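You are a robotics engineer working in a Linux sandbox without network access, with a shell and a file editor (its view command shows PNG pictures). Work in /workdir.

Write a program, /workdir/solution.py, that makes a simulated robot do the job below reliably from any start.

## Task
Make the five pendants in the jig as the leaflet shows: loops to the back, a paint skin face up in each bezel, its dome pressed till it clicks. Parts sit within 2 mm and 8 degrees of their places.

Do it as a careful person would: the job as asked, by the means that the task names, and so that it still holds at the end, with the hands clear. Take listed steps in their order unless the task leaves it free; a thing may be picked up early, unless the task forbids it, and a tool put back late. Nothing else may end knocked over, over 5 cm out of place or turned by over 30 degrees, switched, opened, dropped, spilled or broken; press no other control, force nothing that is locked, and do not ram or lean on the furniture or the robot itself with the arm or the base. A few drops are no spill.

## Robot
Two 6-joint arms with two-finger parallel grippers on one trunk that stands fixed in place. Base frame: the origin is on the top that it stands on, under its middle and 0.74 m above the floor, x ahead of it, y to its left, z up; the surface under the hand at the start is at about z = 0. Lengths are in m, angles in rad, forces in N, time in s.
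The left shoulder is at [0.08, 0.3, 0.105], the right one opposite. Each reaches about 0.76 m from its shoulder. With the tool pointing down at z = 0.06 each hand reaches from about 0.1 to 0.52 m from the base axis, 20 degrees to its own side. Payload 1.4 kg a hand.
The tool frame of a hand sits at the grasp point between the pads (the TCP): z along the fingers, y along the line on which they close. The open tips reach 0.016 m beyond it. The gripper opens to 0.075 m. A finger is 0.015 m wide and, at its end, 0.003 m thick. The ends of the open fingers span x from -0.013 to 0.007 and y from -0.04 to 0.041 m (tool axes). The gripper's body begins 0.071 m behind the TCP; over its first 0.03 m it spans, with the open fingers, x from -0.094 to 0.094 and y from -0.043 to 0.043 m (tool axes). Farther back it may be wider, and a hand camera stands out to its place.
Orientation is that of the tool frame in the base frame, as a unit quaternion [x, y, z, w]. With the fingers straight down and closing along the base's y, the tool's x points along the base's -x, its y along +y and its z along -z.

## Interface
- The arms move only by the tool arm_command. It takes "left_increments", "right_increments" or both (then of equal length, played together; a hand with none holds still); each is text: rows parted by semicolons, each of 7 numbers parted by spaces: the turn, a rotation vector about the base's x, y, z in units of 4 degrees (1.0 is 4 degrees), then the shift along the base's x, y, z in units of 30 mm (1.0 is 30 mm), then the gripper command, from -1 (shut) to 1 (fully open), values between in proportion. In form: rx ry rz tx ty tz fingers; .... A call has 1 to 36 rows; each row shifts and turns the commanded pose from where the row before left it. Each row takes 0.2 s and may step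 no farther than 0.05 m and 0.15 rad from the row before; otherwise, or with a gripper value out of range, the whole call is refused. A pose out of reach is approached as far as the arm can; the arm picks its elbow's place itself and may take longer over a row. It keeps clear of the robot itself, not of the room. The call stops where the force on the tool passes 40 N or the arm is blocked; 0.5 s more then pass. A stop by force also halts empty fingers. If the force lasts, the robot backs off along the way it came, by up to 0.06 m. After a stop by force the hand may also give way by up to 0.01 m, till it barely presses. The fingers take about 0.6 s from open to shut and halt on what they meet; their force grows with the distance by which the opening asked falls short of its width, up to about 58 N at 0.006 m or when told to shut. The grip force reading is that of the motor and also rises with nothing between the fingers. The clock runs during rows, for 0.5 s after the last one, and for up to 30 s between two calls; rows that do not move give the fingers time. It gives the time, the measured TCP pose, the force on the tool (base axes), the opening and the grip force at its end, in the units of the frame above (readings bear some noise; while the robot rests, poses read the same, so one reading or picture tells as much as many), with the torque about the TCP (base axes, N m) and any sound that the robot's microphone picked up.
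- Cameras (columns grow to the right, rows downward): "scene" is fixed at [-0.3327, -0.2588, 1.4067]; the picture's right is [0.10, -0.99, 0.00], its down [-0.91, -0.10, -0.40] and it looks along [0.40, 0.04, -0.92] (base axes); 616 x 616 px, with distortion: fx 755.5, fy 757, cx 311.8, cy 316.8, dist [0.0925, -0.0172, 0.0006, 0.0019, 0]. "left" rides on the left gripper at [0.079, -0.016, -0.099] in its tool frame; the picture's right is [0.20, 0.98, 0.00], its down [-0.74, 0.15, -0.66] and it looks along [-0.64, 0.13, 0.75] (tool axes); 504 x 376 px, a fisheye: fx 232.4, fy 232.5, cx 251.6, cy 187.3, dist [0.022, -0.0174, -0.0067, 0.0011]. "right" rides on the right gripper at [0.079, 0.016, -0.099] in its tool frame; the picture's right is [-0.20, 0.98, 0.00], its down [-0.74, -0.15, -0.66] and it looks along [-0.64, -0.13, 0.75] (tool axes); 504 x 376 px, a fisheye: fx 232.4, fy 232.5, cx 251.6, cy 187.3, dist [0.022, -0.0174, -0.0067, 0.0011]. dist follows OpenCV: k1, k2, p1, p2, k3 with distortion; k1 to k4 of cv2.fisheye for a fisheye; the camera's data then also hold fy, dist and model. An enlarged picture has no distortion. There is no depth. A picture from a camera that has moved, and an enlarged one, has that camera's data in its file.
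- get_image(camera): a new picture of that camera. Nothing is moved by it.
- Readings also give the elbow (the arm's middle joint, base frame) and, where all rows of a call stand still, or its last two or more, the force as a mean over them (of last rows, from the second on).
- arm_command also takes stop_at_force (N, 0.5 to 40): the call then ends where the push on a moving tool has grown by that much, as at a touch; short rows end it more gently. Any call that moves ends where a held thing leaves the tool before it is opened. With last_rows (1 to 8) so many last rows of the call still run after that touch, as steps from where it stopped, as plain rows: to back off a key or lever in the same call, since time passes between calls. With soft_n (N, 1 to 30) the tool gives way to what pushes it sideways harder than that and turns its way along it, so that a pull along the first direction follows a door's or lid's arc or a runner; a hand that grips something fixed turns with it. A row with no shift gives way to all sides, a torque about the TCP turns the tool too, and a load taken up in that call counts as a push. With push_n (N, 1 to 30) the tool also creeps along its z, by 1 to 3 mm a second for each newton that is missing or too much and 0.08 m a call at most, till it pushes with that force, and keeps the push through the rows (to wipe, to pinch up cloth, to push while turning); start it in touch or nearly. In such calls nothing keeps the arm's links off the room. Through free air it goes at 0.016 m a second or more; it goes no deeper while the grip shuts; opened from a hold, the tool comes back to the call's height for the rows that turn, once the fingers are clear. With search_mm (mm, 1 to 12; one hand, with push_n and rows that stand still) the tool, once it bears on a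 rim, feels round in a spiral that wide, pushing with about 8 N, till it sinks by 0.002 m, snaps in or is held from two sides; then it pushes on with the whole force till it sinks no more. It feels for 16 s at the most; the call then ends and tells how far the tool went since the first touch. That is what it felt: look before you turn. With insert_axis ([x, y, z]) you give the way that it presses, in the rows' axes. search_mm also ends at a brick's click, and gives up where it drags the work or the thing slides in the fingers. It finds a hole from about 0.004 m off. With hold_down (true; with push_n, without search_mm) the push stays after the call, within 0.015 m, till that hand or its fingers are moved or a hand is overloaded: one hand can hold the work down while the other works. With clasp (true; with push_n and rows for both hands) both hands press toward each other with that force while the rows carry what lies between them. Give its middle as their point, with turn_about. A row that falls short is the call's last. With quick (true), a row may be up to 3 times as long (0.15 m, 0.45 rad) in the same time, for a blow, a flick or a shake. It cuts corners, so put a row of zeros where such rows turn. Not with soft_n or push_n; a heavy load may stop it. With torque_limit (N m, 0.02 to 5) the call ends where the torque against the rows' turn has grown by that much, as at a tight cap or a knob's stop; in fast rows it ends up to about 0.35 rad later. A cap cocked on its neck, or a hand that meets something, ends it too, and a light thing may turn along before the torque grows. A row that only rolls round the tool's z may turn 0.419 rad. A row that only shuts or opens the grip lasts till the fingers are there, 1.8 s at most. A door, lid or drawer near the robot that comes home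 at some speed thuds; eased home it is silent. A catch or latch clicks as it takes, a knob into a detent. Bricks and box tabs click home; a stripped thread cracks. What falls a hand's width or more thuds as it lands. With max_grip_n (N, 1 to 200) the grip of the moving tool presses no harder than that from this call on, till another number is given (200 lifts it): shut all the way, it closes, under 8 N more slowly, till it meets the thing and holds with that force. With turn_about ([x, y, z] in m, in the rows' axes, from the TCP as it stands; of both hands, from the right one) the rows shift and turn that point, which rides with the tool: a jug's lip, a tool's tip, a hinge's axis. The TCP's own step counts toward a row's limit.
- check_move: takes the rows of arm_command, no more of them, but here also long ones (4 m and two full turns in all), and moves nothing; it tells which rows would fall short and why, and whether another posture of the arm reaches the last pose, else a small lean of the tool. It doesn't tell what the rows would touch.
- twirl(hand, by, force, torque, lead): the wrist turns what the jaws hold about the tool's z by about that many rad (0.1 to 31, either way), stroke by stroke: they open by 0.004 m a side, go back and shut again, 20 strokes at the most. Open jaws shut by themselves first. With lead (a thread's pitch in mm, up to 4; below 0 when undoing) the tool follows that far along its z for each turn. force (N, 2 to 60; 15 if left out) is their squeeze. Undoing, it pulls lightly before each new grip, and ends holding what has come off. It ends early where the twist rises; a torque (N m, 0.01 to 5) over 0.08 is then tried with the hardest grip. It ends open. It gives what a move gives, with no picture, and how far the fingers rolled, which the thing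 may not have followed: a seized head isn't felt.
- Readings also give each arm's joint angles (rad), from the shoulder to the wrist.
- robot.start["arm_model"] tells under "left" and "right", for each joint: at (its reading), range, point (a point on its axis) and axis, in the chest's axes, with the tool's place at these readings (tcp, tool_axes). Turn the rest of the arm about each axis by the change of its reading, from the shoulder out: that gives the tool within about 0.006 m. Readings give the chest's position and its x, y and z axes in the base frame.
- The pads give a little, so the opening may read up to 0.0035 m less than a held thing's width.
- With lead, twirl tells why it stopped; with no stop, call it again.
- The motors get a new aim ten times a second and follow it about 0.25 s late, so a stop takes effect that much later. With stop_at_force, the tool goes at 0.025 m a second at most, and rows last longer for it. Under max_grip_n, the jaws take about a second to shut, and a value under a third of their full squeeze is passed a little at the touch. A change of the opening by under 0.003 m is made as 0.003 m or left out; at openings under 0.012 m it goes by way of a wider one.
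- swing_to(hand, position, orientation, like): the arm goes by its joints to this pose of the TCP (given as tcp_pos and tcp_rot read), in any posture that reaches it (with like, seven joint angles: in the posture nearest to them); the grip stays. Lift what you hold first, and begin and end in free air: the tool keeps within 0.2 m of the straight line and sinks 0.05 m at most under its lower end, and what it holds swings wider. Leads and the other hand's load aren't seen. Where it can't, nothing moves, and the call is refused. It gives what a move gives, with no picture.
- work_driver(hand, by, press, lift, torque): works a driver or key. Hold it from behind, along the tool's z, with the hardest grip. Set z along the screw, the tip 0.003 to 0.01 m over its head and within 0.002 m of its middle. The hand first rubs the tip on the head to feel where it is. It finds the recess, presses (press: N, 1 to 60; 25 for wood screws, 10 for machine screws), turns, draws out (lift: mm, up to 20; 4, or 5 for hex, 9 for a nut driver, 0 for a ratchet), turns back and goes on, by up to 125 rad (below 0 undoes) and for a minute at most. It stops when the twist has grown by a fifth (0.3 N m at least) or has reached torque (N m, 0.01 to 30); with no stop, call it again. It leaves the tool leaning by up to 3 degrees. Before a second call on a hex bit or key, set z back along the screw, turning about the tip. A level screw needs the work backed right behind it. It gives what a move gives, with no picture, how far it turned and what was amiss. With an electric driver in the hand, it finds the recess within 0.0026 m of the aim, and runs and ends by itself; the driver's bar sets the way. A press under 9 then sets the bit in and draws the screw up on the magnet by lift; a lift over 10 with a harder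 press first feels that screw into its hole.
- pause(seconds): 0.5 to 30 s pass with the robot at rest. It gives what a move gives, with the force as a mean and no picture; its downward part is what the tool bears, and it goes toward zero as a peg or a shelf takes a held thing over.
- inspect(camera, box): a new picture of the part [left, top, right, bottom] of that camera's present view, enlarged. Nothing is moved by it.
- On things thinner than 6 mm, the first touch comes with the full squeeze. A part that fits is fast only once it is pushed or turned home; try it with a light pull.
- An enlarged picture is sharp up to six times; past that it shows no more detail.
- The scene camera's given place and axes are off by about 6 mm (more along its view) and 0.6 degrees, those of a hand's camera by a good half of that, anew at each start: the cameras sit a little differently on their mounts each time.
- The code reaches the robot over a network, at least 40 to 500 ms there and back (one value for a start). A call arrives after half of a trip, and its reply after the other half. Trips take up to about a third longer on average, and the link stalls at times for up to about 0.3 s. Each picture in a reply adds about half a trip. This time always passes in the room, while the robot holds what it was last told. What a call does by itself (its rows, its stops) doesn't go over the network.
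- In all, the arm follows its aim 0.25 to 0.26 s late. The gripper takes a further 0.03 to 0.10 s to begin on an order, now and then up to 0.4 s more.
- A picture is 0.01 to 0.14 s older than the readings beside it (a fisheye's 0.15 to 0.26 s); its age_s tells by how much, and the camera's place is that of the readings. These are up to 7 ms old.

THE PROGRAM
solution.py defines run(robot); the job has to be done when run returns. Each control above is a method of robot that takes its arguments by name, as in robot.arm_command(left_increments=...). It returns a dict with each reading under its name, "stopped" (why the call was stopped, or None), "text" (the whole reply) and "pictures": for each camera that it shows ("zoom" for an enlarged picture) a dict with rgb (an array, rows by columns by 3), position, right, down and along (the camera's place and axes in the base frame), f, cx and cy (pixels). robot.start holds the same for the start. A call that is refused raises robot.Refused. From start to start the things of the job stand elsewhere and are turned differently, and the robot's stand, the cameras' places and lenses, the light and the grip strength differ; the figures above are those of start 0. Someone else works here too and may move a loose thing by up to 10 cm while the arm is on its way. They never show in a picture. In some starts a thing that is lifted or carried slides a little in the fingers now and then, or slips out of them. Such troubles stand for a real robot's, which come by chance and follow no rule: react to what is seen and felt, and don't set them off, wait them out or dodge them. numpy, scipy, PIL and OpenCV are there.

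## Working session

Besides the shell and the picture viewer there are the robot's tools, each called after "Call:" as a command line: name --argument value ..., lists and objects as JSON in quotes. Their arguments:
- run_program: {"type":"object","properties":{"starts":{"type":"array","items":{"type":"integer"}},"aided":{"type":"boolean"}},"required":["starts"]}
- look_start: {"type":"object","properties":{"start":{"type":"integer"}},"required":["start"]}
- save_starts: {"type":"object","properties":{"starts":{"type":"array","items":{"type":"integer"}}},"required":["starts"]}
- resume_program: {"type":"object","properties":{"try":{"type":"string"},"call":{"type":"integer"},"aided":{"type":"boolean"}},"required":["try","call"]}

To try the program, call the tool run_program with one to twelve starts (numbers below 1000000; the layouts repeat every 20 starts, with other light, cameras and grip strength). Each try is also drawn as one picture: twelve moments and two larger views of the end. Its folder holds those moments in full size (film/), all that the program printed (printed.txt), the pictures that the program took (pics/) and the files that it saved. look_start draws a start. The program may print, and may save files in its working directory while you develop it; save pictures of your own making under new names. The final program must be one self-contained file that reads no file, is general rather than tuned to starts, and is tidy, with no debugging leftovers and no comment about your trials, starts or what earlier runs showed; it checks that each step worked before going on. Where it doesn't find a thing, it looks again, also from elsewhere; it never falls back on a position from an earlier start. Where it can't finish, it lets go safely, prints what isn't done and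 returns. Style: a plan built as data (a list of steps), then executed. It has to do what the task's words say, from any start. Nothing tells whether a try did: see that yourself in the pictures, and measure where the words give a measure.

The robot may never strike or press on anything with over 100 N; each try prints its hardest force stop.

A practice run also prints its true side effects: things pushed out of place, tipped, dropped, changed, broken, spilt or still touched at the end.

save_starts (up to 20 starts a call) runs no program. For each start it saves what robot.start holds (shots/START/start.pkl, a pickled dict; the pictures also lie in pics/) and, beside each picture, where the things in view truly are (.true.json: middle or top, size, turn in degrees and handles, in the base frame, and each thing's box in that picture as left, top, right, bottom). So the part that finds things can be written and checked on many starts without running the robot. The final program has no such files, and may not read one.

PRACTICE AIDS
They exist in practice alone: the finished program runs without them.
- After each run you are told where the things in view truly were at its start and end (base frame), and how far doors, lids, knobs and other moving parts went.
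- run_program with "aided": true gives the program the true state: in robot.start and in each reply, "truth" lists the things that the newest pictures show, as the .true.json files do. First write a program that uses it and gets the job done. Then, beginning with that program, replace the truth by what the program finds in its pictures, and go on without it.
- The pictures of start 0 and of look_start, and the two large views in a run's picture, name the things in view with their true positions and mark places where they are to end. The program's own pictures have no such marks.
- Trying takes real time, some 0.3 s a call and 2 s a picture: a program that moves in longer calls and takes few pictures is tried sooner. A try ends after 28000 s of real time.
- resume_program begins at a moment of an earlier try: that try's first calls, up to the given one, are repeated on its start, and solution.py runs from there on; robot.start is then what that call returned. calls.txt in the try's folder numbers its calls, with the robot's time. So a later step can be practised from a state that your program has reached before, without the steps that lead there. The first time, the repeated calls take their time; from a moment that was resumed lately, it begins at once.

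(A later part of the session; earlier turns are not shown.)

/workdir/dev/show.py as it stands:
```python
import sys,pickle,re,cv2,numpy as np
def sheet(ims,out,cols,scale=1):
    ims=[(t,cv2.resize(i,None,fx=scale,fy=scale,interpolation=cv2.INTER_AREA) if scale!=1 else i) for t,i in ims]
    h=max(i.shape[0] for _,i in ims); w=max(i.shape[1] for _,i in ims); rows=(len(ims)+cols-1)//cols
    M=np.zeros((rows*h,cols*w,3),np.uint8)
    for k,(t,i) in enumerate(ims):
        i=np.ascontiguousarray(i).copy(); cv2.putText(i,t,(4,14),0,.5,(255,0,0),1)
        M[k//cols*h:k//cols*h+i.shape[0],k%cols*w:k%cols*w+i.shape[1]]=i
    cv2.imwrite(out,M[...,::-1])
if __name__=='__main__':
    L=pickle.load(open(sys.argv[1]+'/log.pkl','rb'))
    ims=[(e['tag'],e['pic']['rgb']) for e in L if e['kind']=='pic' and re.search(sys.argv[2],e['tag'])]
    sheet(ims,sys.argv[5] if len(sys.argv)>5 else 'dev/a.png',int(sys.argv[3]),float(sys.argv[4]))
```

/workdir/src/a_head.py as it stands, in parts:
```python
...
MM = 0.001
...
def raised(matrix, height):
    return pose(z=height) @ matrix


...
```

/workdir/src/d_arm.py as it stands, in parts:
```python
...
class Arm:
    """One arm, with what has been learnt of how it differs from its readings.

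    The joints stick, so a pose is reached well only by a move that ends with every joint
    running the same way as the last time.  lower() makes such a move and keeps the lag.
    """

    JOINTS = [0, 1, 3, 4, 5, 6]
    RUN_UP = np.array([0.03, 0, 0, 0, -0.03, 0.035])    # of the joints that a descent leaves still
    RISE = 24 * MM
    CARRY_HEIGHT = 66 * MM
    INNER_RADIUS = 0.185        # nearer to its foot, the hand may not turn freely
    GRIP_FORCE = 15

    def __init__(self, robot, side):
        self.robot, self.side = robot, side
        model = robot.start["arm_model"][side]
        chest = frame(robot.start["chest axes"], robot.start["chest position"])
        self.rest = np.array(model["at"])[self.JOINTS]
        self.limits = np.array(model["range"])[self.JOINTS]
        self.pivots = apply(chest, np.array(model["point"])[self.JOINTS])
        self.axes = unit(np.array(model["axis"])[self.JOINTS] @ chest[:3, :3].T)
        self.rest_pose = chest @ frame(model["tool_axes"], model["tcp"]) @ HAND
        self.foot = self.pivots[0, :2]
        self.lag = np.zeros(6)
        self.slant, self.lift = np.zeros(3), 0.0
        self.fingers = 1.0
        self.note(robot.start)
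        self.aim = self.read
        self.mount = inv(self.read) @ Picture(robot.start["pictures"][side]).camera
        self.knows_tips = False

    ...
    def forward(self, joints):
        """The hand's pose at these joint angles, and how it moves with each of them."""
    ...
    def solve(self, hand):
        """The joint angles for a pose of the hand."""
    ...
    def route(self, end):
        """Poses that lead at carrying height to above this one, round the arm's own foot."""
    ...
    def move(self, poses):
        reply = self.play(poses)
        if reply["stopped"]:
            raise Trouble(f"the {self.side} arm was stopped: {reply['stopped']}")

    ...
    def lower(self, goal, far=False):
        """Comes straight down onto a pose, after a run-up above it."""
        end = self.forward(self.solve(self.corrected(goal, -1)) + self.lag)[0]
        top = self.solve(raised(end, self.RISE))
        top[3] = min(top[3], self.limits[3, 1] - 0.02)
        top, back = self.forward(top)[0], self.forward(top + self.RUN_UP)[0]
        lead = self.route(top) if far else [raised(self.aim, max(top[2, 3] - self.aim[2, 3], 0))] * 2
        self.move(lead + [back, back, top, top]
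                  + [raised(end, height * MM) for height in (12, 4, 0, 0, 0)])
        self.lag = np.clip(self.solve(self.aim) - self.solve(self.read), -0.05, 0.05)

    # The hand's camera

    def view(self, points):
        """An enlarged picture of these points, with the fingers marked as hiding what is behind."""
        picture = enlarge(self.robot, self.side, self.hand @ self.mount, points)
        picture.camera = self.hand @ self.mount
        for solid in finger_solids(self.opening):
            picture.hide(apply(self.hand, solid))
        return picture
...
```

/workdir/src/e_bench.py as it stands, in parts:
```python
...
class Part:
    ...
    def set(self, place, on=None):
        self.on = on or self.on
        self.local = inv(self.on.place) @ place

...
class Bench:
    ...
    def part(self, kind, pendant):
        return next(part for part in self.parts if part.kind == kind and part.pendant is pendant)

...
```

```bash
cd /workdir && cat src/e_bench.py src/f_work.py
```

```text
# ------------------------------------------------------------------ what is where

COLOURS = {"gold": (1, 0.76, 0.24), "copper": (1, 0.52, 0.28), "silver": (1, 1, 1), "clear": (1, 1, 1),
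           "orange": (1, 0.55, 0.28), "purple": (0.63, 0.48, 1), "pink": (1, 0.35, 0.65),
           "green": (0.5, 1, 0.48), "blue": (0.38, 0.54, 1)}


@dataclass(eq=False)
class Fixture:
    """The jig or a board; z is the height of its model's origin, top that of its plate."""
    name: str
    model: Model
    plate: Shape
    z: float
    top: float
    place: np.ndarray = None

    def distance(self, place):
        """How far a pose lies beyond the plate's edge."""
        beyond = np.abs((inv(self.place) @ place)[:2, 3]) - MM * np.add(self.plate.core, self.plate.radius)
        return np.linalg.norm(np.maximum(beyond, 0))


@dataclass(eq=False)
class Part:
    """A bezel, skin or dome.  Its pose is kept against a fixture, or the arm that holds it."""
    kind: str
    colour: str
    pendant: Pendant
    on: object = None
    local: np.ndarray = None
    missing: bool = True
    seated: bool = False
    pressed: bool = False

    @property
    def shape(self):
        return self.pendant.shape

    @property
    def name(self):
        return f"{self.colour} {self.shape.name} {self.kind}"

    @property
    def model(self):
        return part_model(self.kind, self.shape)

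    @property
    def growth(self):
        return WALL if self.kind == "bezel" else 0.0

    @property
    def period(self):
        return 2 * np.pi if self.kind == "bezel" else self.shape.period

    @property
    def place(self):
        return self.on.place @ self.local

    def set(self, place, on=None):
        self.on = on or self.on
        self.local = inv(self.on.place) @ place

    def width(self, turn):
        return self.shape.width(turn) + 2 * self.growth * MM

    def solid(self, beyond=0.0):
        return apply(self.place, hull(self.shape, self.growth + beyond, 0, HEIGHTS[self.kind]))

    def turns(self, step, most=np.pi):
        """The turns, this far apart, at which it may look different."""
        count = int(min(most, self.period / 2) / step)
        return step * np.arange(-count, count + 1)


class Bench:
    """The arms, the fixtures and the parts, and the ways of looking at them."""

    def __init__(self, robot):
        self.robot = robot
        self.arms = [Arm(robot, side) for side in ("left", "right")]
        self.scene = Picture(robot.start["pictures"]["scene"]).camera
        self.jig = Fixture("jig", JIG_AND_PLATE, JIG_PLATE, JIG_TOP, JIG_TOP)
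        self.boards = [Fixture("board", BOARD, BOARD_PLATE, 0.0, BOARD_TOP) for _ in range(2)]
        self.fixtures = [self.jig, *self.boards]
        self.parts = ([Part("bezel", pendant.metal, pendant) for pendant in LEAFLET]
                      + [Part("skin", pendant.paint, pendant) for pendant in LEAFLET]
                      + [Part("dome", "clear", pendant) for pendant in LEAFLET])

    def part(self, kind, pendant):
        return next(part for part in self.parts if part.kind == kind and part.pendant is pendant)

    def known(self, but=None):
        return [part for part in self.parts if not part.missing and part is not but]

    def posts(self):
        return [(board, pose(x, y, POST_TOP)) for board in self.boards for x, y in POSTS]

    def on_post(self, place):
        return any(apart(board.place @ post, place) < 9 * MM for board, post in self.posts())

    def floor(self, place):
        """The height of the plate or the table under a pose."""
        return max([fixture.top for fixture in self.fixtures if fixture.distance(place) == 0], default=0.0)

    def nearest_fixture(self, place):
        return min(self.fixtures, key=lambda fixture: fixture.distance(place))

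    # Searching

    def scene_view(self, x, y, radius):
        return enlarge(self.robot, "scene", self.scene, ring(pose(x, y), radius))

    def notice_fixtures(self, picture, around, radius):
        """Looks in one picture for the fixtures that have not been found yet."""
        for fixture in self.fixtures:
            if fixture.place is not None:
                continue
            guess = pose(*around, fixture.z, -np.pi / 2)
            cell, most = (2 * MM, 40) if fixture is self.jig else (4 * MM, 88)
            for _, start in match(picture, fixture.model, guess, radius,
                                  np.arange(-most, most + 1, 4) * DEG, cell, count=4):
                if any(other.place is not None and apart(other.place, start) < 0.13 for other in self.fixtures):
                    continue
                found = fit(picture, fixture.model, start, spread(2, 4, 10, 5), 8 * MM)
                whole = len(fixture.model.edges(np.array([0, 0, 1.0]))[0])
                if (found.support > 0.6 and found.support * found.count > 0.5 * whole
                        and (fixture is self.jig or is_dark_plate(picture, found.pose))):
                    fixture.place = levelled(found.pose, fixture.z)
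                    break

    def notice_parts(self, picture, around, radius, level):
        """Looks in one picture for the parts that are missing; the clearest sighting counts first."""
        sightings = []
        guess = pose(*around, level, -np.pi / 2)
        wanted = [part for part in self.parts if part.missing]
        for model in dict.fromkeys(part.model for part in wanted):
            alike = [part for part in wanted if part.model is model]
            for score, start in match(picture, model, guess, radius, alike[0].turns(6 * DEG),
                                      1.0 * MM, count=6, faint=1.0):
                fitting = [part for part in alike if score > 0.25 and self.looks_like(picture, part, start)]
                if fitting:
                    found = fit(picture, model, start, spread(1, 5, 3, 2), 2 * MM, faint=1.0)
                    sightings += [(score * found.support, part, found.pose) for part in fitting]
        for merit, part, place in sorted(sightings, key=lambda sighting: -sighting[0]):
            if (part.missing and merit > 0.2
                    and all(apart(other.place, place) > 25 * MM for other in self.known())):
                part.set(levelled(place, level), self.nearest_fixture(place))
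                part.missing = False

    def looks_like(self, picture, part, place):
        """Whether the picture has the part's colour at this pose."""
        face = HEIGHTS["skin"] if part.kind == "skin" else 5 * MM
        inside = picture.colour(apply(place, np.vstack([hull(part.shape, -inset, face, face)
                                                        for inset in (3, 6, 9)])))
        outside = picture.colour(apply(place, hull(part.shape, 9, 0, 0)))
        if inside is None or outside is None:
            return False
        misses = {name: np.linalg.norm(inside / inside.max() - tint) for name, tint in COLOURS.items()}
        contrast = inside.mean() / outside.mean()
        if part.colour == "clear" and contrast > 2.0:
            return False
        if part.colour == "silver" and contrast < 1.8 and self.floor(place) == BOARD_TOP:
            return False
        return misses[part.colour] < min(0.35, min(misses.values()) + 0.1)

    # Measuring

    def mask(self, picture, parts):
        for part in parts:
            picture.hide(part.solid(0.3), margin=2)

    def settle_on(self, arm, fixture, picture, found):
        """Takes over a fit of a fixture: for the arm's corrections, the fixture and the picture."""
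        change = arm.learn(found.pose, fixture.z)
        fixture.place = levelled(change @ found.pose, fixture.z)
        picture.camera = change @ picture.camera

    def register(self, arm, fixture):
        """Measures the hand against a fixture that may be some way off, in a wide picture."""
        picture = arm.view(apply(fixture.place, hull(fixture.plate, 30, 0, 0)))
        self.mask(picture, [part for part in self.known() if part.on is arm])
        camera, best = picture.camera, Fit(None, 0.0, 0)
        for slant in SLANTS:
            lean = pose(*arm.hand[:3, 3]) @ twist([*slant, 0, 0, 0, 0]) @ pose(*-arm.hand[:3, 3])
            picture.camera = lean @ camera
            (_, start), = match(picture, fixture.model, fixture.place, 0.04, np.arange(-10, 11, 2) * DEG,
                                1.5 * MM if fixture is self.jig else 3 * MM)
            found = fit(picture, fixture.model, fixture.place, spread(3, 6, 30, 8),
                        5 * MM if fixture is self.jig else 12 * MM, start)
            if found.support > best.support and found.count > 40:
                best = found._replace(pose=inv(lean) @ found.pose)
            if best.support > 0.7:
                break
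        picture.camera = camera
        if best.support < 0.5:
            raise Trouble(f"the {arm.side} hand cannot make out the {fixture.name}")
        self.settle_on(arm, fixture, picture, best)

    def measure(self, picture, part, sigma, reach, least=0.5, start=None):
        """Fits a part near its last pose; tells whether it was there."""
        if part.period == 0:
            sigma = sigma * [1, 1, 0.01, 1, 1, 1]
        found = fit(picture, part.model, part.place, sigma, reach, start, faint=1.0)
        if found.support < least:
            return False
        part.set(found.pose)
        return True

    def spot(self, picture, part, radius, most, sigma):
        """As measure, for a part that may be farther off."""
        (_, start), = match(picture, part.model, levelled(part.place), radius, part.turns(3 * DEG, most),
                            0.5 * MM, faint=1.0)
        return (self.looks_like(picture, part, start)
                and self.measure(picture, part, sigma, 1.5 * MM, start=start))


SLANTS = [(0, 0)] + [(size * DEG * np.cos(way), size * DEG * np.sin(way))
                     for size in (3, 6) for way in np.arange(6) * np.pi / 3]


def ring(place, radius):
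    angles = np.arange(12) * np.pi / 6
    return place[:3, 3] + radius * np.c_[np.cos(angles), np.sin(angles), 0 * angles]


def is_dark_plate(picture, place):
    inside, outside = (picture.sample(picture.rgb, picture.project(
        apply(place, Contour(BOARD_PLATE, [(growth, 0)], step=8).rings)))[0].mean(1) for growth in (-8, 14))
    return np.percentile(inside, 70) < 0.6 * np.median(outside)


# ------------------------------------------------------------------ handling

HOVER = 25 * MM
RIM = HEIGHTS["bezel"]
# For each kind: how far above its underside the fingertips take it, how far above its seat
# the fence or rim around it ends, and from how far above its seat it may be let go at the least.
TIPS = {"bezel": 4.5 * MM, "skin": 0.8 * MM, "dome": 4.2 * MM}
BARRIER = {"bezel": FENCE_HEIGHT, "skin": RIM - FLOOR, "dome": RIM - FLOOR - HEIGHTS["skin"]}
LEAST_DROP = 1.0 * MM

Carry = namedtuple("Carry", "arm grip spin fixture post")


def grip_pose(kind, turn, lean):
    """The hand's pose in a part's frame.  A positive lean tips the hand away from its camera."""
    return pose(z=TIPS[kind], yaw=turn) @ twist([-lean, 0, 0, 0, 0, 0])


def lowest_tip(hand, opening):
    corners = [(x * opening / 2, y * TIP_HALF_WIDTH, 0) for x in (-1, 1) for y in (-1, 1)]
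    return apply(hand, corners)[:, 2].min()


def within(hand, goal, across, height):
    """Whether the hand is at a goal: across holds for the rim of a part between its fingers."""
    miss = untwist(inv(goal) @ hand)
    shift = (hand - goal)[:3, 3]
    return (np.linalg.norm(shift[:2]) < across and abs(miss[2]) * 20 * MM < across
            and abs(shift[2]) < height and np.linalg.norm(miss[:2]) * 20 * MM < height)


class Worker(Bench):
    """Carries out the steps."""

    def __init__(self, robot):
        super().__init__(robot)
        self.active = None

    # Getting ready

    def rest_pose(self, arm):
        return pose(arm.foot[0] + 0.22, arm.foot[1], 0.12, -np.pi / 2)

    def park(self, arm):
        arm.open_to(FULL_OPENING)
        arm.travel(self.rest_pose(arm))
        if self.active is arm:
            self.active = None

    def use(self, arm):
        if self.active not in (None, arm):
            self.park(self.active)
        self.active = arm

    def lookouts(self):
        """Moves the hands from one high view to the next; gives each arm as it arrives."""
        for bearing, radius in ((0, 0.22), (50, 0.22), (-50, 0.24), (25, 0.3), (-80, 0.26), (60, 0.33)):
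            for arm in sorted(self.arms, key=lambda arm: arm.side, reverse=True):
                turn = -np.sign(arm.foot[1]) * bearing * DEG
                goal = pose(*(arm.foot + radius * np.array([np.cos(turn), np.sin(turn)])), 0.12, turn - np.pi / 2)
                work_there = any(fixture.place is not None and apart(fixture.place, goal) < 0.3
                                 for fixture in self.fixtures)
                if bearing >= 0 or work_there:
                    self.use(arm)
                    arm.travel(goal)
                    yield arm

    def survey(self):
        """Finds the jig, the boards and the parts."""
        for arm in self.arms:
            self.park(arm)
        lookouts = self.lookouts()
        while True:
            for y in (-0.42, -0.14, 0.14, 0.42):
                if any(fixture.place is None for fixture in self.fixtures):
                    self.notice_fixtures(self.scene_view(0.23, y, 0.33), (0.23, y), 0.2)
            if all(fixture.place is not None for fixture in self.fixtures):
                break
            arm = next(lookouts, None)
            if arm is None:
                raise Trouble("the jig or a board is nowhere to be seen")
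            self.notice_fixtures(arm.view(ring(levelled(arm.hand, 0), 0.3)), arm.hand[:2, 3], 0.2)
        for board in self.boards:
            self.notice_parts(self.scene_view(*board.place[:2, 3], 0.17), board.place[:2, 3], 0.13, POST_TOP)

    def calibrate(self, arm):
        for bearing, radius, height in ((0, 0.22, 0.12), (0, 0.3, 0.09), (40, 0.3, 0.09), (20, 0.2, 0.07),
                                        (55, 0.2, 0.07), (-20, 0.28, 0.12)):
            if arm.knows_tips:
                return
            turn = -np.sign(arm.foot[1]) * bearing * DEG
            arm.open_to(FULL_OPENING)
            arm.travel(pose(*(arm.foot + radius * np.array([np.cos(turn), np.sin(turn)])), height, turn - np.pi / 2))
            arm.find_tips()
        if not arm.knows_tips:
            raise Trouble(f"the {arm.side} camera cannot make out its fingertips")

    def search(self, part):
        """Looks for a missing part from the hands."""
        for board in self.boards:
            for x in (-0.06, 0.06):
                middle = board.place @ pose(x)
                arm = min(self.arms, key=lambda arm: arm.radius(middle))
                self.use(arm)
                self.calibrate(arm)
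                bearing = arm.bearing(middle)
                radius = np.clip(arm.radius(middle) + 0.03, 0.2, 0.36)
                arm.travel(pose(*(arm.foot + radius * np.array([np.cos(bearing), np.sin(bearing)])), 0.10,
                                bearing - np.pi / 2))
                self.register(arm, board)
                middle = board.place @ pose(x)
                self.notice_parts(arm.view(ring(middle, 0.1)), middle[:2, 3], 0.06, POST_TOP)
                if not part.missing:
                    return
        raise Trouble(f"the {part.name} is nowhere to be seen")

    # Choosing how to carry

    def seat(self, part):
        """Where a part is to rest in the jig."""
        if part.kind == "bezel":
            return self.jig.place @ pose(*np.multiply(part.pendant.nest, MM))
        depth = FLOOR + (HEIGHTS["skin"] if part.kind == "dome" else 0)
        return self.part("bezel", part.pendant).place @ pose(z=depth)

    def reaches(self, arm, hand):
        if arm.radius(hand) > 0.6 or arm.margin(hand) < 0.09 or arm.margin(raised(hand, HOVER + 0.01)) < 0.04:
            return False
        if arm.radius(hand) > 0.2 and np.linalg.norm(hand[:2, 3]) > 0.2:
            return True
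        self.use(arm)
        inward = pose(*(5 * MM * unit(arm.foot - hand[:2, 3])), -3 * MM) @ hand
        return arm.clear([raised(hand, HOVER + arm.RISE), inward @ pose(yaw=4 * DEG), inward @ pose(yaw=-4 * DEG)])

    def ways(self, part, start, end, leans):
        """The best arm, grip and spin that take a part from one pose to another, or None."""
        if part.shape is ROUND:
            turns = np.arange(-3, 4) * 15 * DEG if part.kind == "bezel" else np.arange(-11, 13) * 15 * DEG
        else:
            turns = np.array([0, 2] if part.kind == "bezel" else [0, 1, 2, -1]) * np.pi / 2

        def cost(place, turn):
            return abs(wrap(yaw_of(place) + turn + np.pi / 2)) / np.pi

        @cache
        def possible(arm, at_end, turn, lean):
            return self.reaches(arm, (end if at_end else start) @ grip_pose(part.kind, turn, lean * DEG))

        options = [(abs(lean) / 10 + cost(start, first) + cost(end, second) + 0.3 * (arm is not self.active),
                    arm, lean, first, second)
                   for arm in self.arms for lean in leans for first in turns for second in turns
                   if part.period == 0 or abs(wrap(first - second, part.period)) < 1e-6]
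        for _, arm, lean, first, second in sorted(options, key=lambda option: option[0]):
            ends = sorted([(False, first), (True, second)], key=lambda e: -arm.radius(end if e[0] else start))
            if all(possible(arm, *e, lean) for e in ends):
                return arm, grip_pose(part.kind, first, lean * DEG), second - first
        return None

    def choose(self, part):
        """How to carry a part: straight to its seat if that can be done, else to an empty post."""
        slight = (0, -6, -12, 8) if part.kind == "skin" else (0, -6, -12, 8, 16)
        way = self.ways(part, part.place, self.seat(part), slight)
        if way:
            return Carry(*way, self.jig, None)
        empty = [(board, post) for board, post in self.posts()
                 if all(apart(other.place, board.place @ post) > 55 * MM for other in self.known())]
        for leans in ((0,), slight, (-18, 16, 22, 28)):
            for board, post in sorted(empty, key=lambda spot: apart(spot[0].place @ spot[1], self.seat(part))):
                post = post @ pose(yaw=wrap(-np.pi / 2 - yaw_of(board.place)))
                way = self.ways(part, part.place, board.place @ post, leans)
                if way and self.ways(part, board.place @ post, self.seat(part), slight):
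                    return Carry(*way, board, post)
        raise Trouble(f"no arm can bring the {part.name} to its place")

    # Picking and placing

    def steer(self, arm, goal, look, across, height, tries=5):
        """Lowers the hand onto goal() and looks, again and again, till it is truly there."""
        for attempt in range(tries):
            arm.lower(goal())
            look()
            slack = 1 + 0.25 * max(attempt - 1, 0)
            if within(arm.hand, goal(), slack * across, slack * height):
                return
        raise Trouble(f"the {arm.side} hand does not settle where it should")

    def approach(self, arm, part, grip):
        """Brings the open hand over a part and measures it afresh."""
        self.use(arm)
        self.calibrate(arm)
        arm.open_to(part.width(yaw_of(grip)) + 18 * MM)
        arm.lower(raised(part.place @ grip, HOVER), far=True)
        self.register(arm, part.on)
        picture = arm.view(part.solid(14))
        if not self.spot(picture, part, 16 * MM, 20 * DEG, spread(0.7, 15, 15, 0.8)):
            part.missing = True
            raise Trouble(f"the {part.name} is not where it was")

    def pick(self, arm, part, grip):
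        def look():
            picture = arm.view(part.solid(7))
            if not self.spot(picture, part, 4 * MM, 3 * DEG, spread(0.4, 3, 3, 1.0)):
                part.missing = True
                raise Trouble(f"the {part.name} is not where it was")

        width = part.width(yaw_of(grip))
        arm.open_to(width + 14 * MM)
        above = HEIGHTS[part.kind] - TIPS[part.kind] + 4 * MM
        self.steer(arm, lambda: raised(part.place @ grip, above), look, 3 * MM, 3 * MM)
        self.steer(arm, lambda: part.place @ grip, look, 1.2 * MM, (0.5 if part.kind == "skin" else 0.8) * MM)
        part.set(part.place, arm)
        part.local[0, 3] = 0
        part.seated = False
        arm.grip()
        arm.rise(HOVER + 10 * MM)
        self.check_hold(arm, part, width)
        if not self.spot(arm.view(part.solid(7)), part, 4 * MM, 6 * DEG, spread(1.0, 3, 2, 1.0)):
            raise Trouble(f"the {part.name} cannot be made out in the hand")

    def check_hold(self, arm, part, width):
        if arm.opening < width - 5 * MM:
            part.set(part.place, self.nearest_fixture(part.place))
            part.missing = True
            raise Trouble(f"the {part.name} is not in the hand")

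    def look_at_nest(self, arm, part):
        """Measures the hand against the jig, and against the bezel for a skin or dome."""
        seat = self.seat(part)
        picture = arm.view(ring(seat, 52 * MM))
        bezel = self.part("bezel", part.pendant)
        if part.on is arm and not self.measure(picture, part, spread(0.3, 0.5, 0.3, 0.3), 0.8 * MM, 0.4):
            if not self.spot(picture, part, 6 * MM, 12 * DEG, spread(5, 8, 4, 3)):
                raise Trouble(f"the {part.name} cannot be made out in the hand")
        bare = picture.hidden.copy()
        self.mask(picture, self.known())
        best = None
        for start in (None, "match"):
            if start:
                (_, start), = match(picture, JIG, self.jig.place, 10 * MM, np.arange(-2, 3) * DEG, 1.0 * MM)
            best = fit(picture, JIG, self.jig.place, spread(1, 2, 5, 3), 3 * MM, start)
            if best.support > 0.75:
                break
        if best.support < 0.6 or best.count < 25:
            raise Trouble(f"the {arm.side} hand cannot make out the nest")
        self.settle_on(arm, self.jig, picture, best)
        picture.hidden = bare
        return picture

    def put(self, arm, part, carry):
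        width = arm.opening
        bezel = self.part("bezel", part.pendant)

        def seat():
            rest = self.seat(part) if carry.post is None else carry.fixture.place @ carry.post
            return rest @ pose(yaw=carry.spin)

        def goal(height):
            return raised(seat(), height) @ inv(part.local)

        def look():
            self.check_hold(arm, part, width)
            if carry.post is not None:
                return self.register(arm, carry.fixture)
            picture = self.look_at_nest(arm, part)
            if part is not bezel:
                self.mask(picture, [part])
                self.measure(picture, bezel, spread(0.1, 0.7, 0.3, 0.05), 1.0 * MM, 0.4)

        barrier = BARRIER[part.kind] if carry.post is None else 0.0
        drop = max(LEAST_DROP, barrier + 0.8 * MM - lowest_tip(inv(part.local), width))
        arm.lower(goal(barrier + HOVER - 5 * MM), far=True)
        self.check_hold(arm, part, width)
        self.register(arm, carry.fixture)
        self.steer(arm, lambda: goal(barrier + 5 * MM), look, 0.9 * MM, 1.5 * MM)
        self.steer(arm, lambda: goal(drop), look, (0.5 if part.kind == "skin" else 0.8) * MM, 0.7 * MM)
        part.set(seat(), carry.fixture)
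        arm.grip(width + 12 * MM)
        arm.rise(HOVER)

    def check_seat(self, arm, part):
        picture = self.look_at_nest(arm, part)
        self.measure(picture, part, spread(2, 3, 1.5, 1.0), 1.5 * MM, 0.0)
        part.seated = True

    def seat_part(self, part):
        """Brings a part into the jig."""
        while not part.seated:
            if part.missing:
                self.search(part)
            carry, looked = self.choose(part), None
            while carry.arm is not looked:
                looked = carry.arm
                self.approach(looked, part, carry.grip)
                carry = self.choose(part)
            self.pick(carry.arm, part, carry.grip)
            self.put(carry.arm, part, carry)
            if carry.post is None:
                self.check_seat(carry.arm, part)

    def press(self, part):
        arm = self.active
        arm.grip()
        top = lambda: levelled(self.seat(part)) @ pose(z=HEIGHTS["dome"] + 7 * MM)
        self.steer(arm, top, lambda: self.look_at_nest(arm, part), 1.2 * MM, 2 * MM)
        if part.shape is SQUARE:
            reply = arm.play([raised(arm.aim, -k * 3 * MM) for k in range(1, 14)], stop_at_force=25)
        else:
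            arm.play([raised(arm.aim, -6 * MM)])
            reply = arm.play([arm.aim] * 12, push_n=25)
        arm.aim = arm.read
        arm.open_to(50 * MM)
        arm.rise(HOVER)
        self.check_seat(arm, part)


def run(robot):
    worker = Worker(robot)
    worker.survey()
    for kind in HEIGHTS:
        parts = [part for part in worker.parts if part.kind == kind]
        for part in sorted(parts, key=lambda part: 9 if part.missing else apart(part.place, worker.jig.place)):
            for attempt in range(2):
                try:
                    worker.seat_part(part)
                    if kind == "dome":
                        worker.press(part)
                    break
                except Trouble as trouble:
                    print(trouble)
                    if part.on in worker.arms:
                        return
    worker.park(worker.active)
```

```bash
cd /workdir && cat dev/build.py dev/rec.py dev/replay.py dev/lib.py dev/lay.py; ls dev runs; ls runs/011_start7 | head -30
```

```text
import sys,glob
src=''.join(open(f).read() for f in sorted(glob.glob('/workdir/src/*.py')))
if sys.argv[1:]==['final']: out=src
else:
    for f in sys.argv[1:]: src+='\n'+open(f).read()
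    out=src+'\n_SOURCE=%r\n'%src+open('/workdir/dev/rec.py').read()
compile(out,'solution','exec'); open('/workdir/solution.py','w').write(out); print(len(src.splitlines()),'lines')


# ---- dev recorder
import pickle as _pickle, traceback as _tb, time as _time
class _Rec:
    def __init__(s,robot):
        s._r=robot; s.start=robot.start; s.Refused=robot.Refused; s.log=[]
    def __getattr__(s,n):
        f=getattr(s._r,n)
        def call(**k):
            try: r=f(**k)
            except Exception as e: s.log.append((n,k,e.__class__.__name__+str(e))); raise
            q=dict(r); q['pictures']={c:{a:(b if a!='rgb' else cv2.imencode('.png',np.ascontiguousarray(b),[16,1])[1]) for a,b in p.items()} for c,p in r.get('pictures',{}).items()}
            s.log.append((n,k,q)); return r
        return call
_run=run
def run(robot):
    rec=_Rec(robot)
    try: _run(rec)
    except Exception: print(_tb.format_exc()[-900:])
    finally: _pickle.dump(dict(start=dict(robot.start),log=rec.log,source=_SOURCE),open('rec.pkl','wb'))
"""python3 replay.py RUN [from to] [new]: replays a run; prints a trace; TR holds fits."""
import lib
from lib import *
class End(BaseException): pass
class Replay:
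    class Refused(Exception): pass
    def __init__(s,R): s.start=R['start']; s.log=R['log']; s.i=0; s.warned=False
    def __getattr__(s,n):
        def call(**k):
            if s.i>=len(s.log): raise End('log ended')
            m,kk,r=s.log[s.i]
            if m!=n: raise End(f'diverged at {s.i}: {n} vs {m}')
            s.i+=1
            if isinstance(r,str): raise s.Refused(r)
            return r
        return call
def replay(run,lo=0,hi=10**9,new=False,quiet=False,hook=None):
    R=load(run); rob=Replay(R); G={'__name__':'sol'}
    import types; mod=types.ModuleType('sol'); sys.modules['sol']=mod; G=mod.__dict__
    exec(compile(''.join(open(f).read() for f in sorted(glob.glob('/workdir/src/*.py'))) if new else R['source'],'sol','exec'),G)
    TR=[]; ctx={}
    def say(*a):
        if lo<=rob.i-1<=hi and not quiet: print(rob.i-1,*a)
    G['print']=lambda *a,**k: print(rob.i-1,'PRINT',*a) if not quiet else None
    def mname(m):
        for k in G['HEIGHTS']:
            for s in ('ROUND','OVAL','SQUARE'):
                if m is G['part_model'](k,G[s]): return s.lower()[:2]+'-'+k
        return next((n for n,v in G.items() if v is m),'other')
    f0=G['fit']
    def fit_(p,m,guess,sigma,reach,start=None,**k):
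        f=f0(p,m,guess,sigma,reach,start,**k); who=sys._getframe(1).f_code.co_name; who2=sys._getframe(2).f_code.co_name
        import copy; q=copy.copy(p); q.hidden=p.hidden.copy()
        TR.append(dict(i=rob.i-1,p=q,m=m,name=mname(m),guess=guess,fit=f,who=who,who2=who2,sigma=sigma))
        if who not in ('notice_parts','<genexpr>','notice_fixtures'): say('   fit',mname(m),'%.2f/%d'%(f.support,f.count),six(inv(guess)@f.pose),who if who!='measure' else who2)
        return f
    G['fit']=fit_
    A=G['Arm']; l0=A.lower
    def lower(s,goal,*a,**k):
        l0(s,goal,*a,**k); say('lower',s.side[0],(goal[:3,3]*1000).round(1),six(inv(goal)@s.hand),'lag',(s.lag*1000).round(0).astype(int))
    A.lower=lower
    w0=G['within']
    def within(h,g,*a):
        r=w0(h,g,*a); say('within',six(inv(g)@h),r); return r
    G['within']=within
    p0=A.play
    def play(s,poses,**k):
        r=p0(s,poses,**k); extra=[l for l in r['text'].split('\n') if not re.match(r'(time_s|left_|right_|chest|\w+ joints allow)',l)]
        if extra or k: say('play',k,'w %.1f'%(s.opening*1000),'F',r[s.side+'_contact_force'],'z %.1f'%(s.hand[2,3]*1000),r['stopped'],' | '.join(extra)[:200])
        return r
    A.play=play
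    W=G['Worker']
    for n in ('approach','pick','put','check_seat','press','search','nudge'):
        if hasattr(W,n):
            def mk(n,f):
                def g(s,*a,**k):
                    ctx['w']=s; say('==',n,*[getattr(x,'name',getattr(x,'side','')) if not isinstance(x,np.ndarray) else six(x) for x in a]); return f(s,*a,**k)
                return g
            setattr(W,n,mk(n,getattr(W,n)))
    if hook: hook(G,rob)
    try: G['run'](rob)
    except End as e: print('END',e)
    return TR,G,ctx,R
def show(TR,idx,cols=3,k=1,crop=None,scale=1):
    ims=[]
    for i in idx:
        T=[t for t in TR if t['i']==i]
        if not T: continue
        im=T[0]['p']; items=[]
        im2=None
        import copy
        base=cv2.resize(np.clip(im.rgb,0,255).astype(np.uint8),None,fx=k,fy=k,interpolation=cv2.INTER_CUBIC)
        for n,t in enumerate(T):
            for u in seen_edges(t['p'],t['m'],t['fit'].pose)[1]: cv2.circle(base,tuple(((u+.5)*k).astype(int).tolist()),0 if k<2 else 1,[(0,255,255),(255,0,0),(0,255,0),(255,0,255)][n%4],-1)
        ims.append((str(i),base if crop is None else base[crop[1]*k:crop[3]*k,crop[0]*k:crop[2]*k]))
    sheet(ims,'/workdir/dev/a.png',cols,scale)
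if __name__=='__main__':
    a=sys.argv[1:]; new='new' in a; sh=[x for x in a if x.startswith('s=')]; a=[x for x in a if x!='new' and not x.startswith('s=')]
    TR,G,ctx,R=replay(a[0],*map(int,a[1:3]),new=new)
    if sh: show(TR,[int(x) for x in sh[0][2:].split(',')])
import sys,glob,pickle,json,time,os; sys.path.insert(0,'/workdir/dev')
for _f in sorted(glob.glob('/workdir/src/*.py')): exec(compile(open(_f).read(),_f,'exec'))
from show import sheet
def draw(p,items,k=1,mask=True):
    im=p.rgb.copy()
    if mask: im[p.hidden>0]=im[p.hidden>0]*[.8,.8,1]+[0,0,30]
    im=cv2.resize(np.clip(im,0,255).astype(np.uint8),None,fx=k,fy=k,interpolation=cv2.INTER_CUBIC)
    for n,(m,T) in enumerate(items):
        for u in seen_edges(p,m,T)[1]: cv2.circle(im,tuple(((u+.5)*k).astype(int).tolist()),0 if k<2 else 1,[(0,255,255),(255,0,0),(0,255,0),(255,0,255)][n%4],-1)
    return im
def six(T): d=untwist(T); return '[%5.1f %5.1f %5.1f | %6.2f %6.2f %6.2f]'%(*(d[:3]/DEG),*(d[3:]/MM))
def load(run):
    run=glob.glob(f'/workdir/runs/{run}*')[0] if not os.path.isdir(run) else run
    R=pickle.load(open(run+'/rec.pkl','rb'))
    for n,k,r in R['log']:
        if isinstance(r,dict):
            for p in r['pictures'].values(): p['rgb']=cv2.imdecode(p['rgb'],1)
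    return R
def pics(R): return [(i,k['camera'],list(r['pictures'].values())[0]) for i,(n,k,r) in enumerate(R['log']) if isinstance(r,dict) and r['pictures']]
import json,glob,numpy as np,pickle
def things(s):
    out={}
    for f in glob.glob(f'shots/{s}/pics/*.true.json'):
        for t in json.load(open(f))['things']:
            out[(t['name'],tuple(t['centre']))]=t
    return list(out.values())
if __name__=='__main__':
  sizes=set()
  for s in range(20):
    T=things(s); row=[]
    for t in T:
        sizes.add((t['name'],tuple(t['size'])))
        if t['name']=='leaflet': lf=t; continue
        x,y,_=t['centre']; rr=np.hypot(x-.06,y+.3); rl=np.hypot(x-.06,y-.3)
        n=''.join(w[0] for w in t['name'].split()[::len(t['name'].split())-1])
        side=-.3 if rr<rl else .3
        if min(rr,rl)<.17: row.append('%s near r%.2f az%d yaw%d'%(n,min(rr,rl),np.degrees(np.arctan2(y-side,x-.06)),t['yaw']+90))
    ys=[t['centre'][1] for t in T if t['name']!='leaflet']
    st=pickle.load(open(f'shots/{s}/start.pkl','rb'))
    print(s,len(T),'leaf',lf['centre'][:2],lf['yaw'],'y %.2f..%.2f'%(min(ys),max(ys)),np.round(st['left_tcp_pos'],2),np.round(st['right_tcp_pos'],2),row)
  print(sorted(sizes))
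dev:
a.png
b.png
base.py
build.py
bundle.py
cal1.py
cal2.py
cal3.py
e1.py
e2.py
e3.py
e4.py
e5.py
fing.py
fitj.py
geo.py
hyst.py
jigviews.pkl
jigviews2.pkl
lay.py
lib.py
mont.py
partviews.pkl
rec.py
replay.py
sheet.py
sheet0.png
sheet1.png
sheet2.png
sheet3.png
sheet4.png
show.py
t1.py
t2.py
t3.py
t4.py
t5.py
t6.py
x1.py
x2.py

runs:
002_start1
003_start5
004_start5
005_start5
006_start5
007_start14
008_start4
009_start4
010_start17
010_start9
011_start7
012_start7
calls.txt
film
film.png
pics
printed.txt
rec.pkl
solution.py
```

View /workdir/start0/pics/000_scene.png

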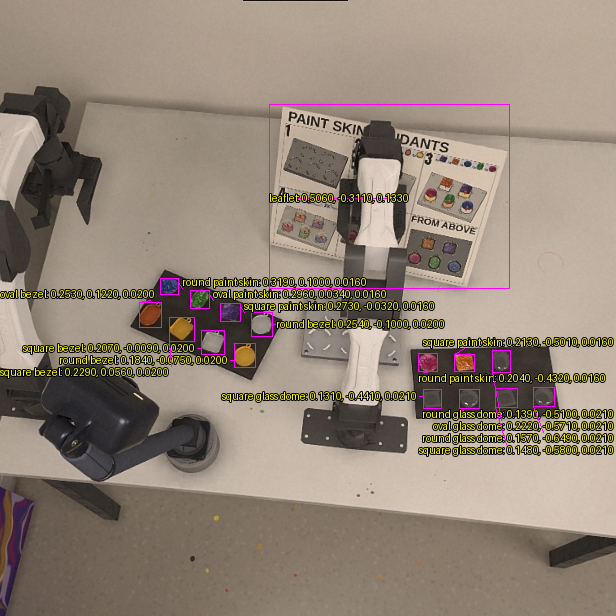

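```bash
cd /workdir && cat dev/x2.py; cat runs/011_start7/printed.txt | tail -40
```

```text
def run(robot):
    a=Arm(robot,'right'); rng=np.random.default_rng(0); out={}
    D={'A':(.03,[1,1,0,0],[12,4,0,0,0]),
       'slow':(.03,[1,1,.75,.5,.3,.15,0,0],[18,12,8,5,3,1.5,0,0,0]),
       'const':(.04,[1,1,.75,.5,.25,0,0],[20,16,12,8,4,0,0,0]),
       'const2':(.04,[1,1,.5,0,0],[16,8,0,0,0]),
       'step':(.03,[1,1,0,0],[0,0,0]),
       'crawl':(.024,[1,1]+list(np.linspace(1,0,11)[1:])+[0],[18,14]+list(range(12,-1,-1))+[0,0]),
       'joint':(.04,None,[18,12,6,0,0,0]),
       'dither':(0,None,None)}
    for x,y in ((.27,-.22),(.3,-.02)):
      G=pose(x,y,.05,-np.pi/2); a.travel(G)
      for name,(amp,lat,dn) in D.items():
        L=[]
        for k in range(9):
            end=pose(*rng.normal(0,.7*MM,3))@G; q=a.solve(end); top=a.solve(raised(end,.024)); U=amp*np.array([1,0,0,0,-1,1.15])
            if name=='dither':
                S=np.array([.6,1,1,-.8,-.7,.8]); P=[a.forward(q+S*d)[0] for d in [.026*(-1)**n*(1-n/16) for n in range(16)]]+[end]*3
            elif lat is None: P=[a.forward(top+U)[0]]*3+[a.forward(q+(top+U-q)*h/24)[0] for h in dn]
            else: P=[a.forward(top)[0]]*2+[a.forward(top+U*l)[0] for l in lat]+[raised(end,h*MM) for h in dn]
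            a.play(P); L.append(np.r_[a.solve(a.aim)-a.solve(a.read),(a.aim-a.read)[:3,3]]*1000)
        out[x,name]=np.array(L[1:])
    _pickle.dump(out,open('st.pkl','wb'))
the right hand does not settle where it should
```

```bash
cd /workdir && python3 - <<'E'
import re
s=open('src/d_arm.py').read()
s=s.replace("RUN_UP = np.array([0.03, 0, 0, 0, -0.03, 0.035])","RUN_UP = np.array([0.03, 0, -0.02, 0, -0.03, 0.035])")
old=s[s.index("        top, back = self.forward(top)[0]"):s.index("    # The hand's camera")]
new='''        run_up = [self.forward(top + share * self.RUN_UP)[0] for share in (1, 1, 0.75, 0.5, 0.3, 0.15, 0)]
        top = run_up[-1]
        lead = self.route(top) if far else [raised(self.aim, max(top[2, 3] - self.aim[2, 3], 0))] * 2
        self.move(lead + run_up + [raised(end, height * MM) for height in (18, 12, 8, 5, 3, 1.5, 0, 0, 0)])
        lag = np.clip(self.solve(self.aim) - self.solve(self.read), -0.04, 0.04)
        self.strokes = 1 if far else self.strokes + 1
        self.lag += (lag - self.lag) * max(1 / self.strokes, 0.5)

'''
s=s.replace(old,new).replace("        self.lag = np.zeros(6)\n","        self.lag, self.strokes = np.zeros(6), 0\n")
open('src/d_arm.py','w').write(s)
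s=open('src/f_work.py').read()
s=s.replace("tries=5","tries=8").replace("slack = 1 + 0.25 * max(attempt - 1, 0)","slack = 1 + 0.15 * max(attempt - 2, 0)")
s=s.replace("(0.5 if part.kind == \"skin\" else 0.8) * MM)\n        part.set(part.place, arm)","(0.6 if part.kind == \"skin\" else 1.0) * MM)\n        part.set(part.place, arm)")
s=s.replace("(0.5 if part.kind == \"skin\" else 0.8) * MM, 0.7 * MM)","(0.8 if part.kind == \"bezel\" else 0.6) * MM, 0.9 * MM)")
s=s.replace("CARRY","CARRY")
open('src/f_work.py','w').write(s)
E
sed -i 's/CARRY_HEIGHT = 66/CARRY_HEIGHT = 70/' src/d_arm.py; python3 dev/build.py
```

```text
1264 lines
```

Call:
run_program --starts '[7]'

```text
start 7: the program ran to its end; ended at 280 s after 153 calls; force stops 0; side effects: pd bezel2 is still touched; picture: runs/013_start7/film.png
truly, at the start (base frame, m): round bezel middle [0.193, -0.091, 0.02], turned -68.0 degrees; round paint skin middle [0.277, -0.469, 0.016], turned -116.0 degrees; oval bezel middle [0.143, 0.112, 0.02], turned -82.0 degrees; oval paint skin middle [0.227, 0.061, 0.016], turned -81.0 degrees; round bezel middle [0.265, -0.073, 0.02], turned -72.0 degrees; round paint skin middle [0.21, 0.129, 0.016], turned -76.0 degrees; square bezel middle [0.176, -0.023, 0.02], turned -69.0 degrees; square paint skin middle [0.258, -0.536, 0.016], turned -101.0 degrees; square bezel middle [0.16, 0.044, 0.02], turned -88.0 degrees; square paint skin middle [0.244, -0.006, 0.016], turned -66.0 degrees; round glass dome middle [0.187, -0.516, 0.021], turned -114.0 degrees; oval glass dome middle [0.239, -0.604, 0.021], turned -110.0 degrees; round glass dome middle [0.149, -0.651, 0.021], turned -106.0 degrees; square glass dome middle [0.206, -0.449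, 0.021], turned -102.0 degrees; square glass dome middle [0.168, -0.583, 0.021], turned -98.0 degrees; leaflet middle [0.492, -0.397, 0.133], turned -94.0 degrees
truly, at the end (base frame, m): round bezel middle [0.235, -0.216, 0.021], turned -90.0 degrees; round paint skin middle [0.277, -0.469, 0.016], turned -116.0 degrees; oval bezel middle [0.235, -0.28, 0.021], turned -90.0 degrees; oval paint skin middle [0.227, 0.061, 0.016], turned -81.0 degrees; round bezel middle [0.263, -0.077, 0.044], turned -73.0 degrees; round paint skin middle [0.211, 0.129, 0.016], turned -76.0 degrees; square bezel middle [0.297, -0.246, 0.021], turned -90.0 degrees; square paint skin middle [0.258, -0.536, 0.016], turned -101.0 degrees; square bezel middle [0.297, -0.314, 0.021], turned -91.0 degrees; square paint skin middle [0.244, -0.006, 0.016], turned -66.0 degrees; round glass dome middle [0.187, -0.516, 0.021], turned -114.0 degrees; oval glass dome middle [0.239, -0.604, 0.021], turned -110.0 degrees; round glass dome middle [0.149, -0.651, 0.021], turned -106.0 degrees; square glass dome middle [0.206, -0.449, 0.021], turned -102.0 degrees; square glass dome middle [0.168, -0.583, 0.021], turned -98.0 degrees; bezel board middle [0.2, 0.019, 0.008], turned -76.0 degrees
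the silver round bezel cannot be made out in the hand
```

```bash
cd /workdir/dev && python3 replay.py 013 8 200 | cut -c1-150 | awk 'NR<=62 || NR>200'
```

```text
25 == approach right gold round bezel [  0.0   0.0 -15.0 |   0.00   0.00   4.50]
28 lower r [184.1 -91.6  44.5] [  0.3   0.7   0.0 |  -3.41  -0.43   4.79] lag [-7  8 12 -9  5 -6]
29    fit BOARD 0.96/141 [  0.9  -0.9   0.2 |   2.90   4.95   0.77] register
30    fit ro-bezel 0.82/230 [  0.2  -0.1   0.2 |   1.71   2.12  -0.79] spot
31 == pick right gold round bezel [  0.0   0.0   0.0 |   0.00   0.00   4.50]
32 lower r [191.6 -93.5  27.2] [ -0.0   0.2  -0.2 |  -0.23  -0.13  -0.91] lag [-6  9 10 -6  7 -7]
33    fit ro-bezel 0.91/231 [ -0.8   0.0  -0.3 |   0.36   0.81  -0.31] spot
33 within [  0.7   0.2   0.1 |  -0.58  -1.00  -0.61] True
34 lower r [192.6 -93.5  18.4] [ -0.2   0.1  -0.1 |   0.39  -1.54   0.01] lag [-5 11  7 -6  8 -8]
35    fit ro-bezel 0.82/232 [ -0.4   0.1   0.2 |   0.05  -0.31   0.01] spot
35 within [  0.2   0.1  -0.3 |   0.32  -1.27  -0.01] False
36 lower r [192.3 -93.6  18.4] [ -0.2   0.2   0.0 |   0.28  -0.40  -0.09] lag [-4 10  7 -7 10 -6]
37    fit ro-bezel 0.81/231 [ -0.1   0.1  -0.1 |  -0.04  -0.41   0.28] spot
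37 within [ -0.2   0.1   0.2 |   0.33   0.01  -0.37] True
38 play {'max_grip_n': 15} w 40.3 F [-0.4, -0.4, 1.7] z 17.4 None 
40    fit ro-bezel 0.81/208 [ -0.1  -0.1   0.0 |   0.15  -0.10   0.77] spot
40 == put right gold round bezel 
41 lower r [ 226.2 -214.6   44.2] [  0.1  -0.2   0.0 |   0.78   0.16  -0.56] lag [-4 10  5 -5  7 -6]
42    fit JIG_AND_PLATE 0.94/509 [ -0.3   0.0   0.5 |   3.27   5.22  -1.33] register
43 lower r [ 231.  -218.2   29.2] [  0.1   0.1   0.1 |  -0.69  -0.02  -0.14] lag [-5 10  5 -4  7 -6]
44    fit ro-bezel 0.90/203 [ -0.2   0.1  -0.0 |  -0.02   0.03  -0.17] look_at_nest
44    fit JIG 0.90/121 [  0.1  -0.2  -0.3 |   0.53   0.11   0.21] look_at_nest
44 within [ -0.2   0.4   0.3 |  -1.01  -0.38  -0.20] False
45 lower r [ 231.3 -218.5   29.3] [ -0.1  -0.0  -0.0 |   0.60  -0.15  -0.40] lag [-3 10  4 -4  8 -5]
46    fit ro-bezel 0.88/203 [ -0.1   0.1   0.1 |  -0.00   0.01  -0.04] look_at_nest
46    fit JIG 0.89/114 [ -0.0   0.0   0.1 |   0.12   0.12  -0.34] look_at_nest
46 within [ -0.1   0.0  -0.0 |   0.44  -0.20  -0.14] True
47 lower r [ 231.4 -218.7   21.9] [ -0.1   0.1  -0.0 |  -0.29   0.00   0.34] lag [-3  9  5 -5  9 -5]
48    fit ro-bezel 0.93/203 [  0.1  -0.0   0.0 |   0.03   0.03   0.01] look_at_nest
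48    fit JIG 0.93/111 [  0.0   0.0  -0.1 |  -0.12  -0.25   0.27] look_at_nest
48 within [  0.0   0.1   0.1 |  -0.11   0.22   0.06] True
49 play {'max_grip_n': 15} w 52.1 F [-1.2, -0.5, 1.2] z 21.5 None 
50 == check_seat right gold round bezel
51    fit JIG 0.94/100 [  0.0  -0.2   0.2 |  -0.46  -0.18   0.32] look_at_nest
51    fit ro-bezel 0.94/231 [ -1.1   0.0  -0.0 |  -0.15   0.11  -0.65] check_seat
52 == approach right silver square bezel [  0.0   0.0   0.0 |   0.00   0.00   4.50]
53 lower r [172.1 -25.3  44.5] [  0.1   0.1  -0.2 |  -0.55   0.02   0.57] lag [-3 12  4 -4 10 -9]
54    fit BOARD 0.95/164 [  0.2   0.5  -0.0 |  -1.03   1.12   2.93] register
55    fit sq-bezel 0.94/247 [ -0.9  -0.2  -0.1 |   1.34   2.31  -0.98] spot
56 == pick right silver square bezel [  0.0   0.0   0.0 |   0.00   0.00   4.50]
57 lower r [175.6 -24.8  27. ] [  0.2  -0.0   0.2 |  -0.58   0.64   1.10] lag [-4 12  7 -5  8 -9]
58    fit sq-bezel 0.87/247 [ -0.2  -0.0  -0.0 |  -0.08  -0.33   0.01] spot
58 within [  0.4  -0.0   0.2 |  -0.50   0.94   1.10] True
59 lower r [175.3 -24.8  18.5] [ -0.2  -0.2   0.1 |  -0.39  -0.73   0.08] lag [-6 10  9 -8  8 -9]
60    fit sq-bezel 0.80/247 [ -0.1   0.1  -0.0 |  -0.11  -0.14  -0.17] spot
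60 within [ -0.1  -0.3   0.1 |  -0.29  -0.60   0.25] True
61 play {'max_grip_n': 15} w 37.6 F [-0.4, -0.6, 1.0] z 17.3 None 
63    fit sq-bezel 0.80/204 [  0.1   0.2   0.2 |   0.02   0.18   1.11] spot
63 == put right silver square bezel 
64 lower r [ 292.  -247.8   44.4] [  0.0  -0.1   0.1 |   1.51   0.13  -1.04] lag [-2 10  6 -4  6 -4]
65    fit JIG_AND_PLATE 0.90/664 [ -0.4  -0.1  -0.3 |   1.11  -0.81  -2.34] register
66 lower r [ 291.6 -249.    29.4] [ -0.1  -0.0   0.1 |  -1.08   0.10   0.20] lag [-4  8  8 -5  6 -5]
67    fit sq-bezel 0.80/202 [  0.0   0.0   0.0 |  -0.02  -0.07   0.14] look_at_nest
67    fit JIG 0.87/195 [  0.0  -0.3   0.1 |  -0.60   0.11   0.08] look_at_nest
67 within [ -0.1   0.3   0.1 |  -0.39  -0.04   0.44] True
68 lower r [ 291.7 -248.3   21.6] [  0.2   0.3  -0.1 |  -0.79  -0.05   0.60] lag [-4 11  6 -4  8 -6]
69    fit sq-bezel 0.92/201 [  0.1   0.0   0.1 |   0.00  -0.03   0.09] look_at_nest
69    fit JIG 0.88/186 [ -0.1   0.1   0.0 |   0.02  -0.24  -0.31] look_at_nest
69 within [  0.4   0.2  -0.0 |  -0.80   0.17   0.94] False
70 lower r [ 291.5 -248.3   21.6] [ -0.2  -0.1   0.1 |  -0.05  -0.07  -0.85] lag [-4  9  7 -4  8 -5]
71    fit sq-bezel 0.88/201 [  0.1   0.0   0.0 |  -0.03   0.00   0.09] look_at_nest
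71    fit JIG 0.88/182 [  0.1  -0.1  -0.1 |   0.21   0.00   0.31] look_at_nest
```

View /workdir/runs/013_start7/film.png

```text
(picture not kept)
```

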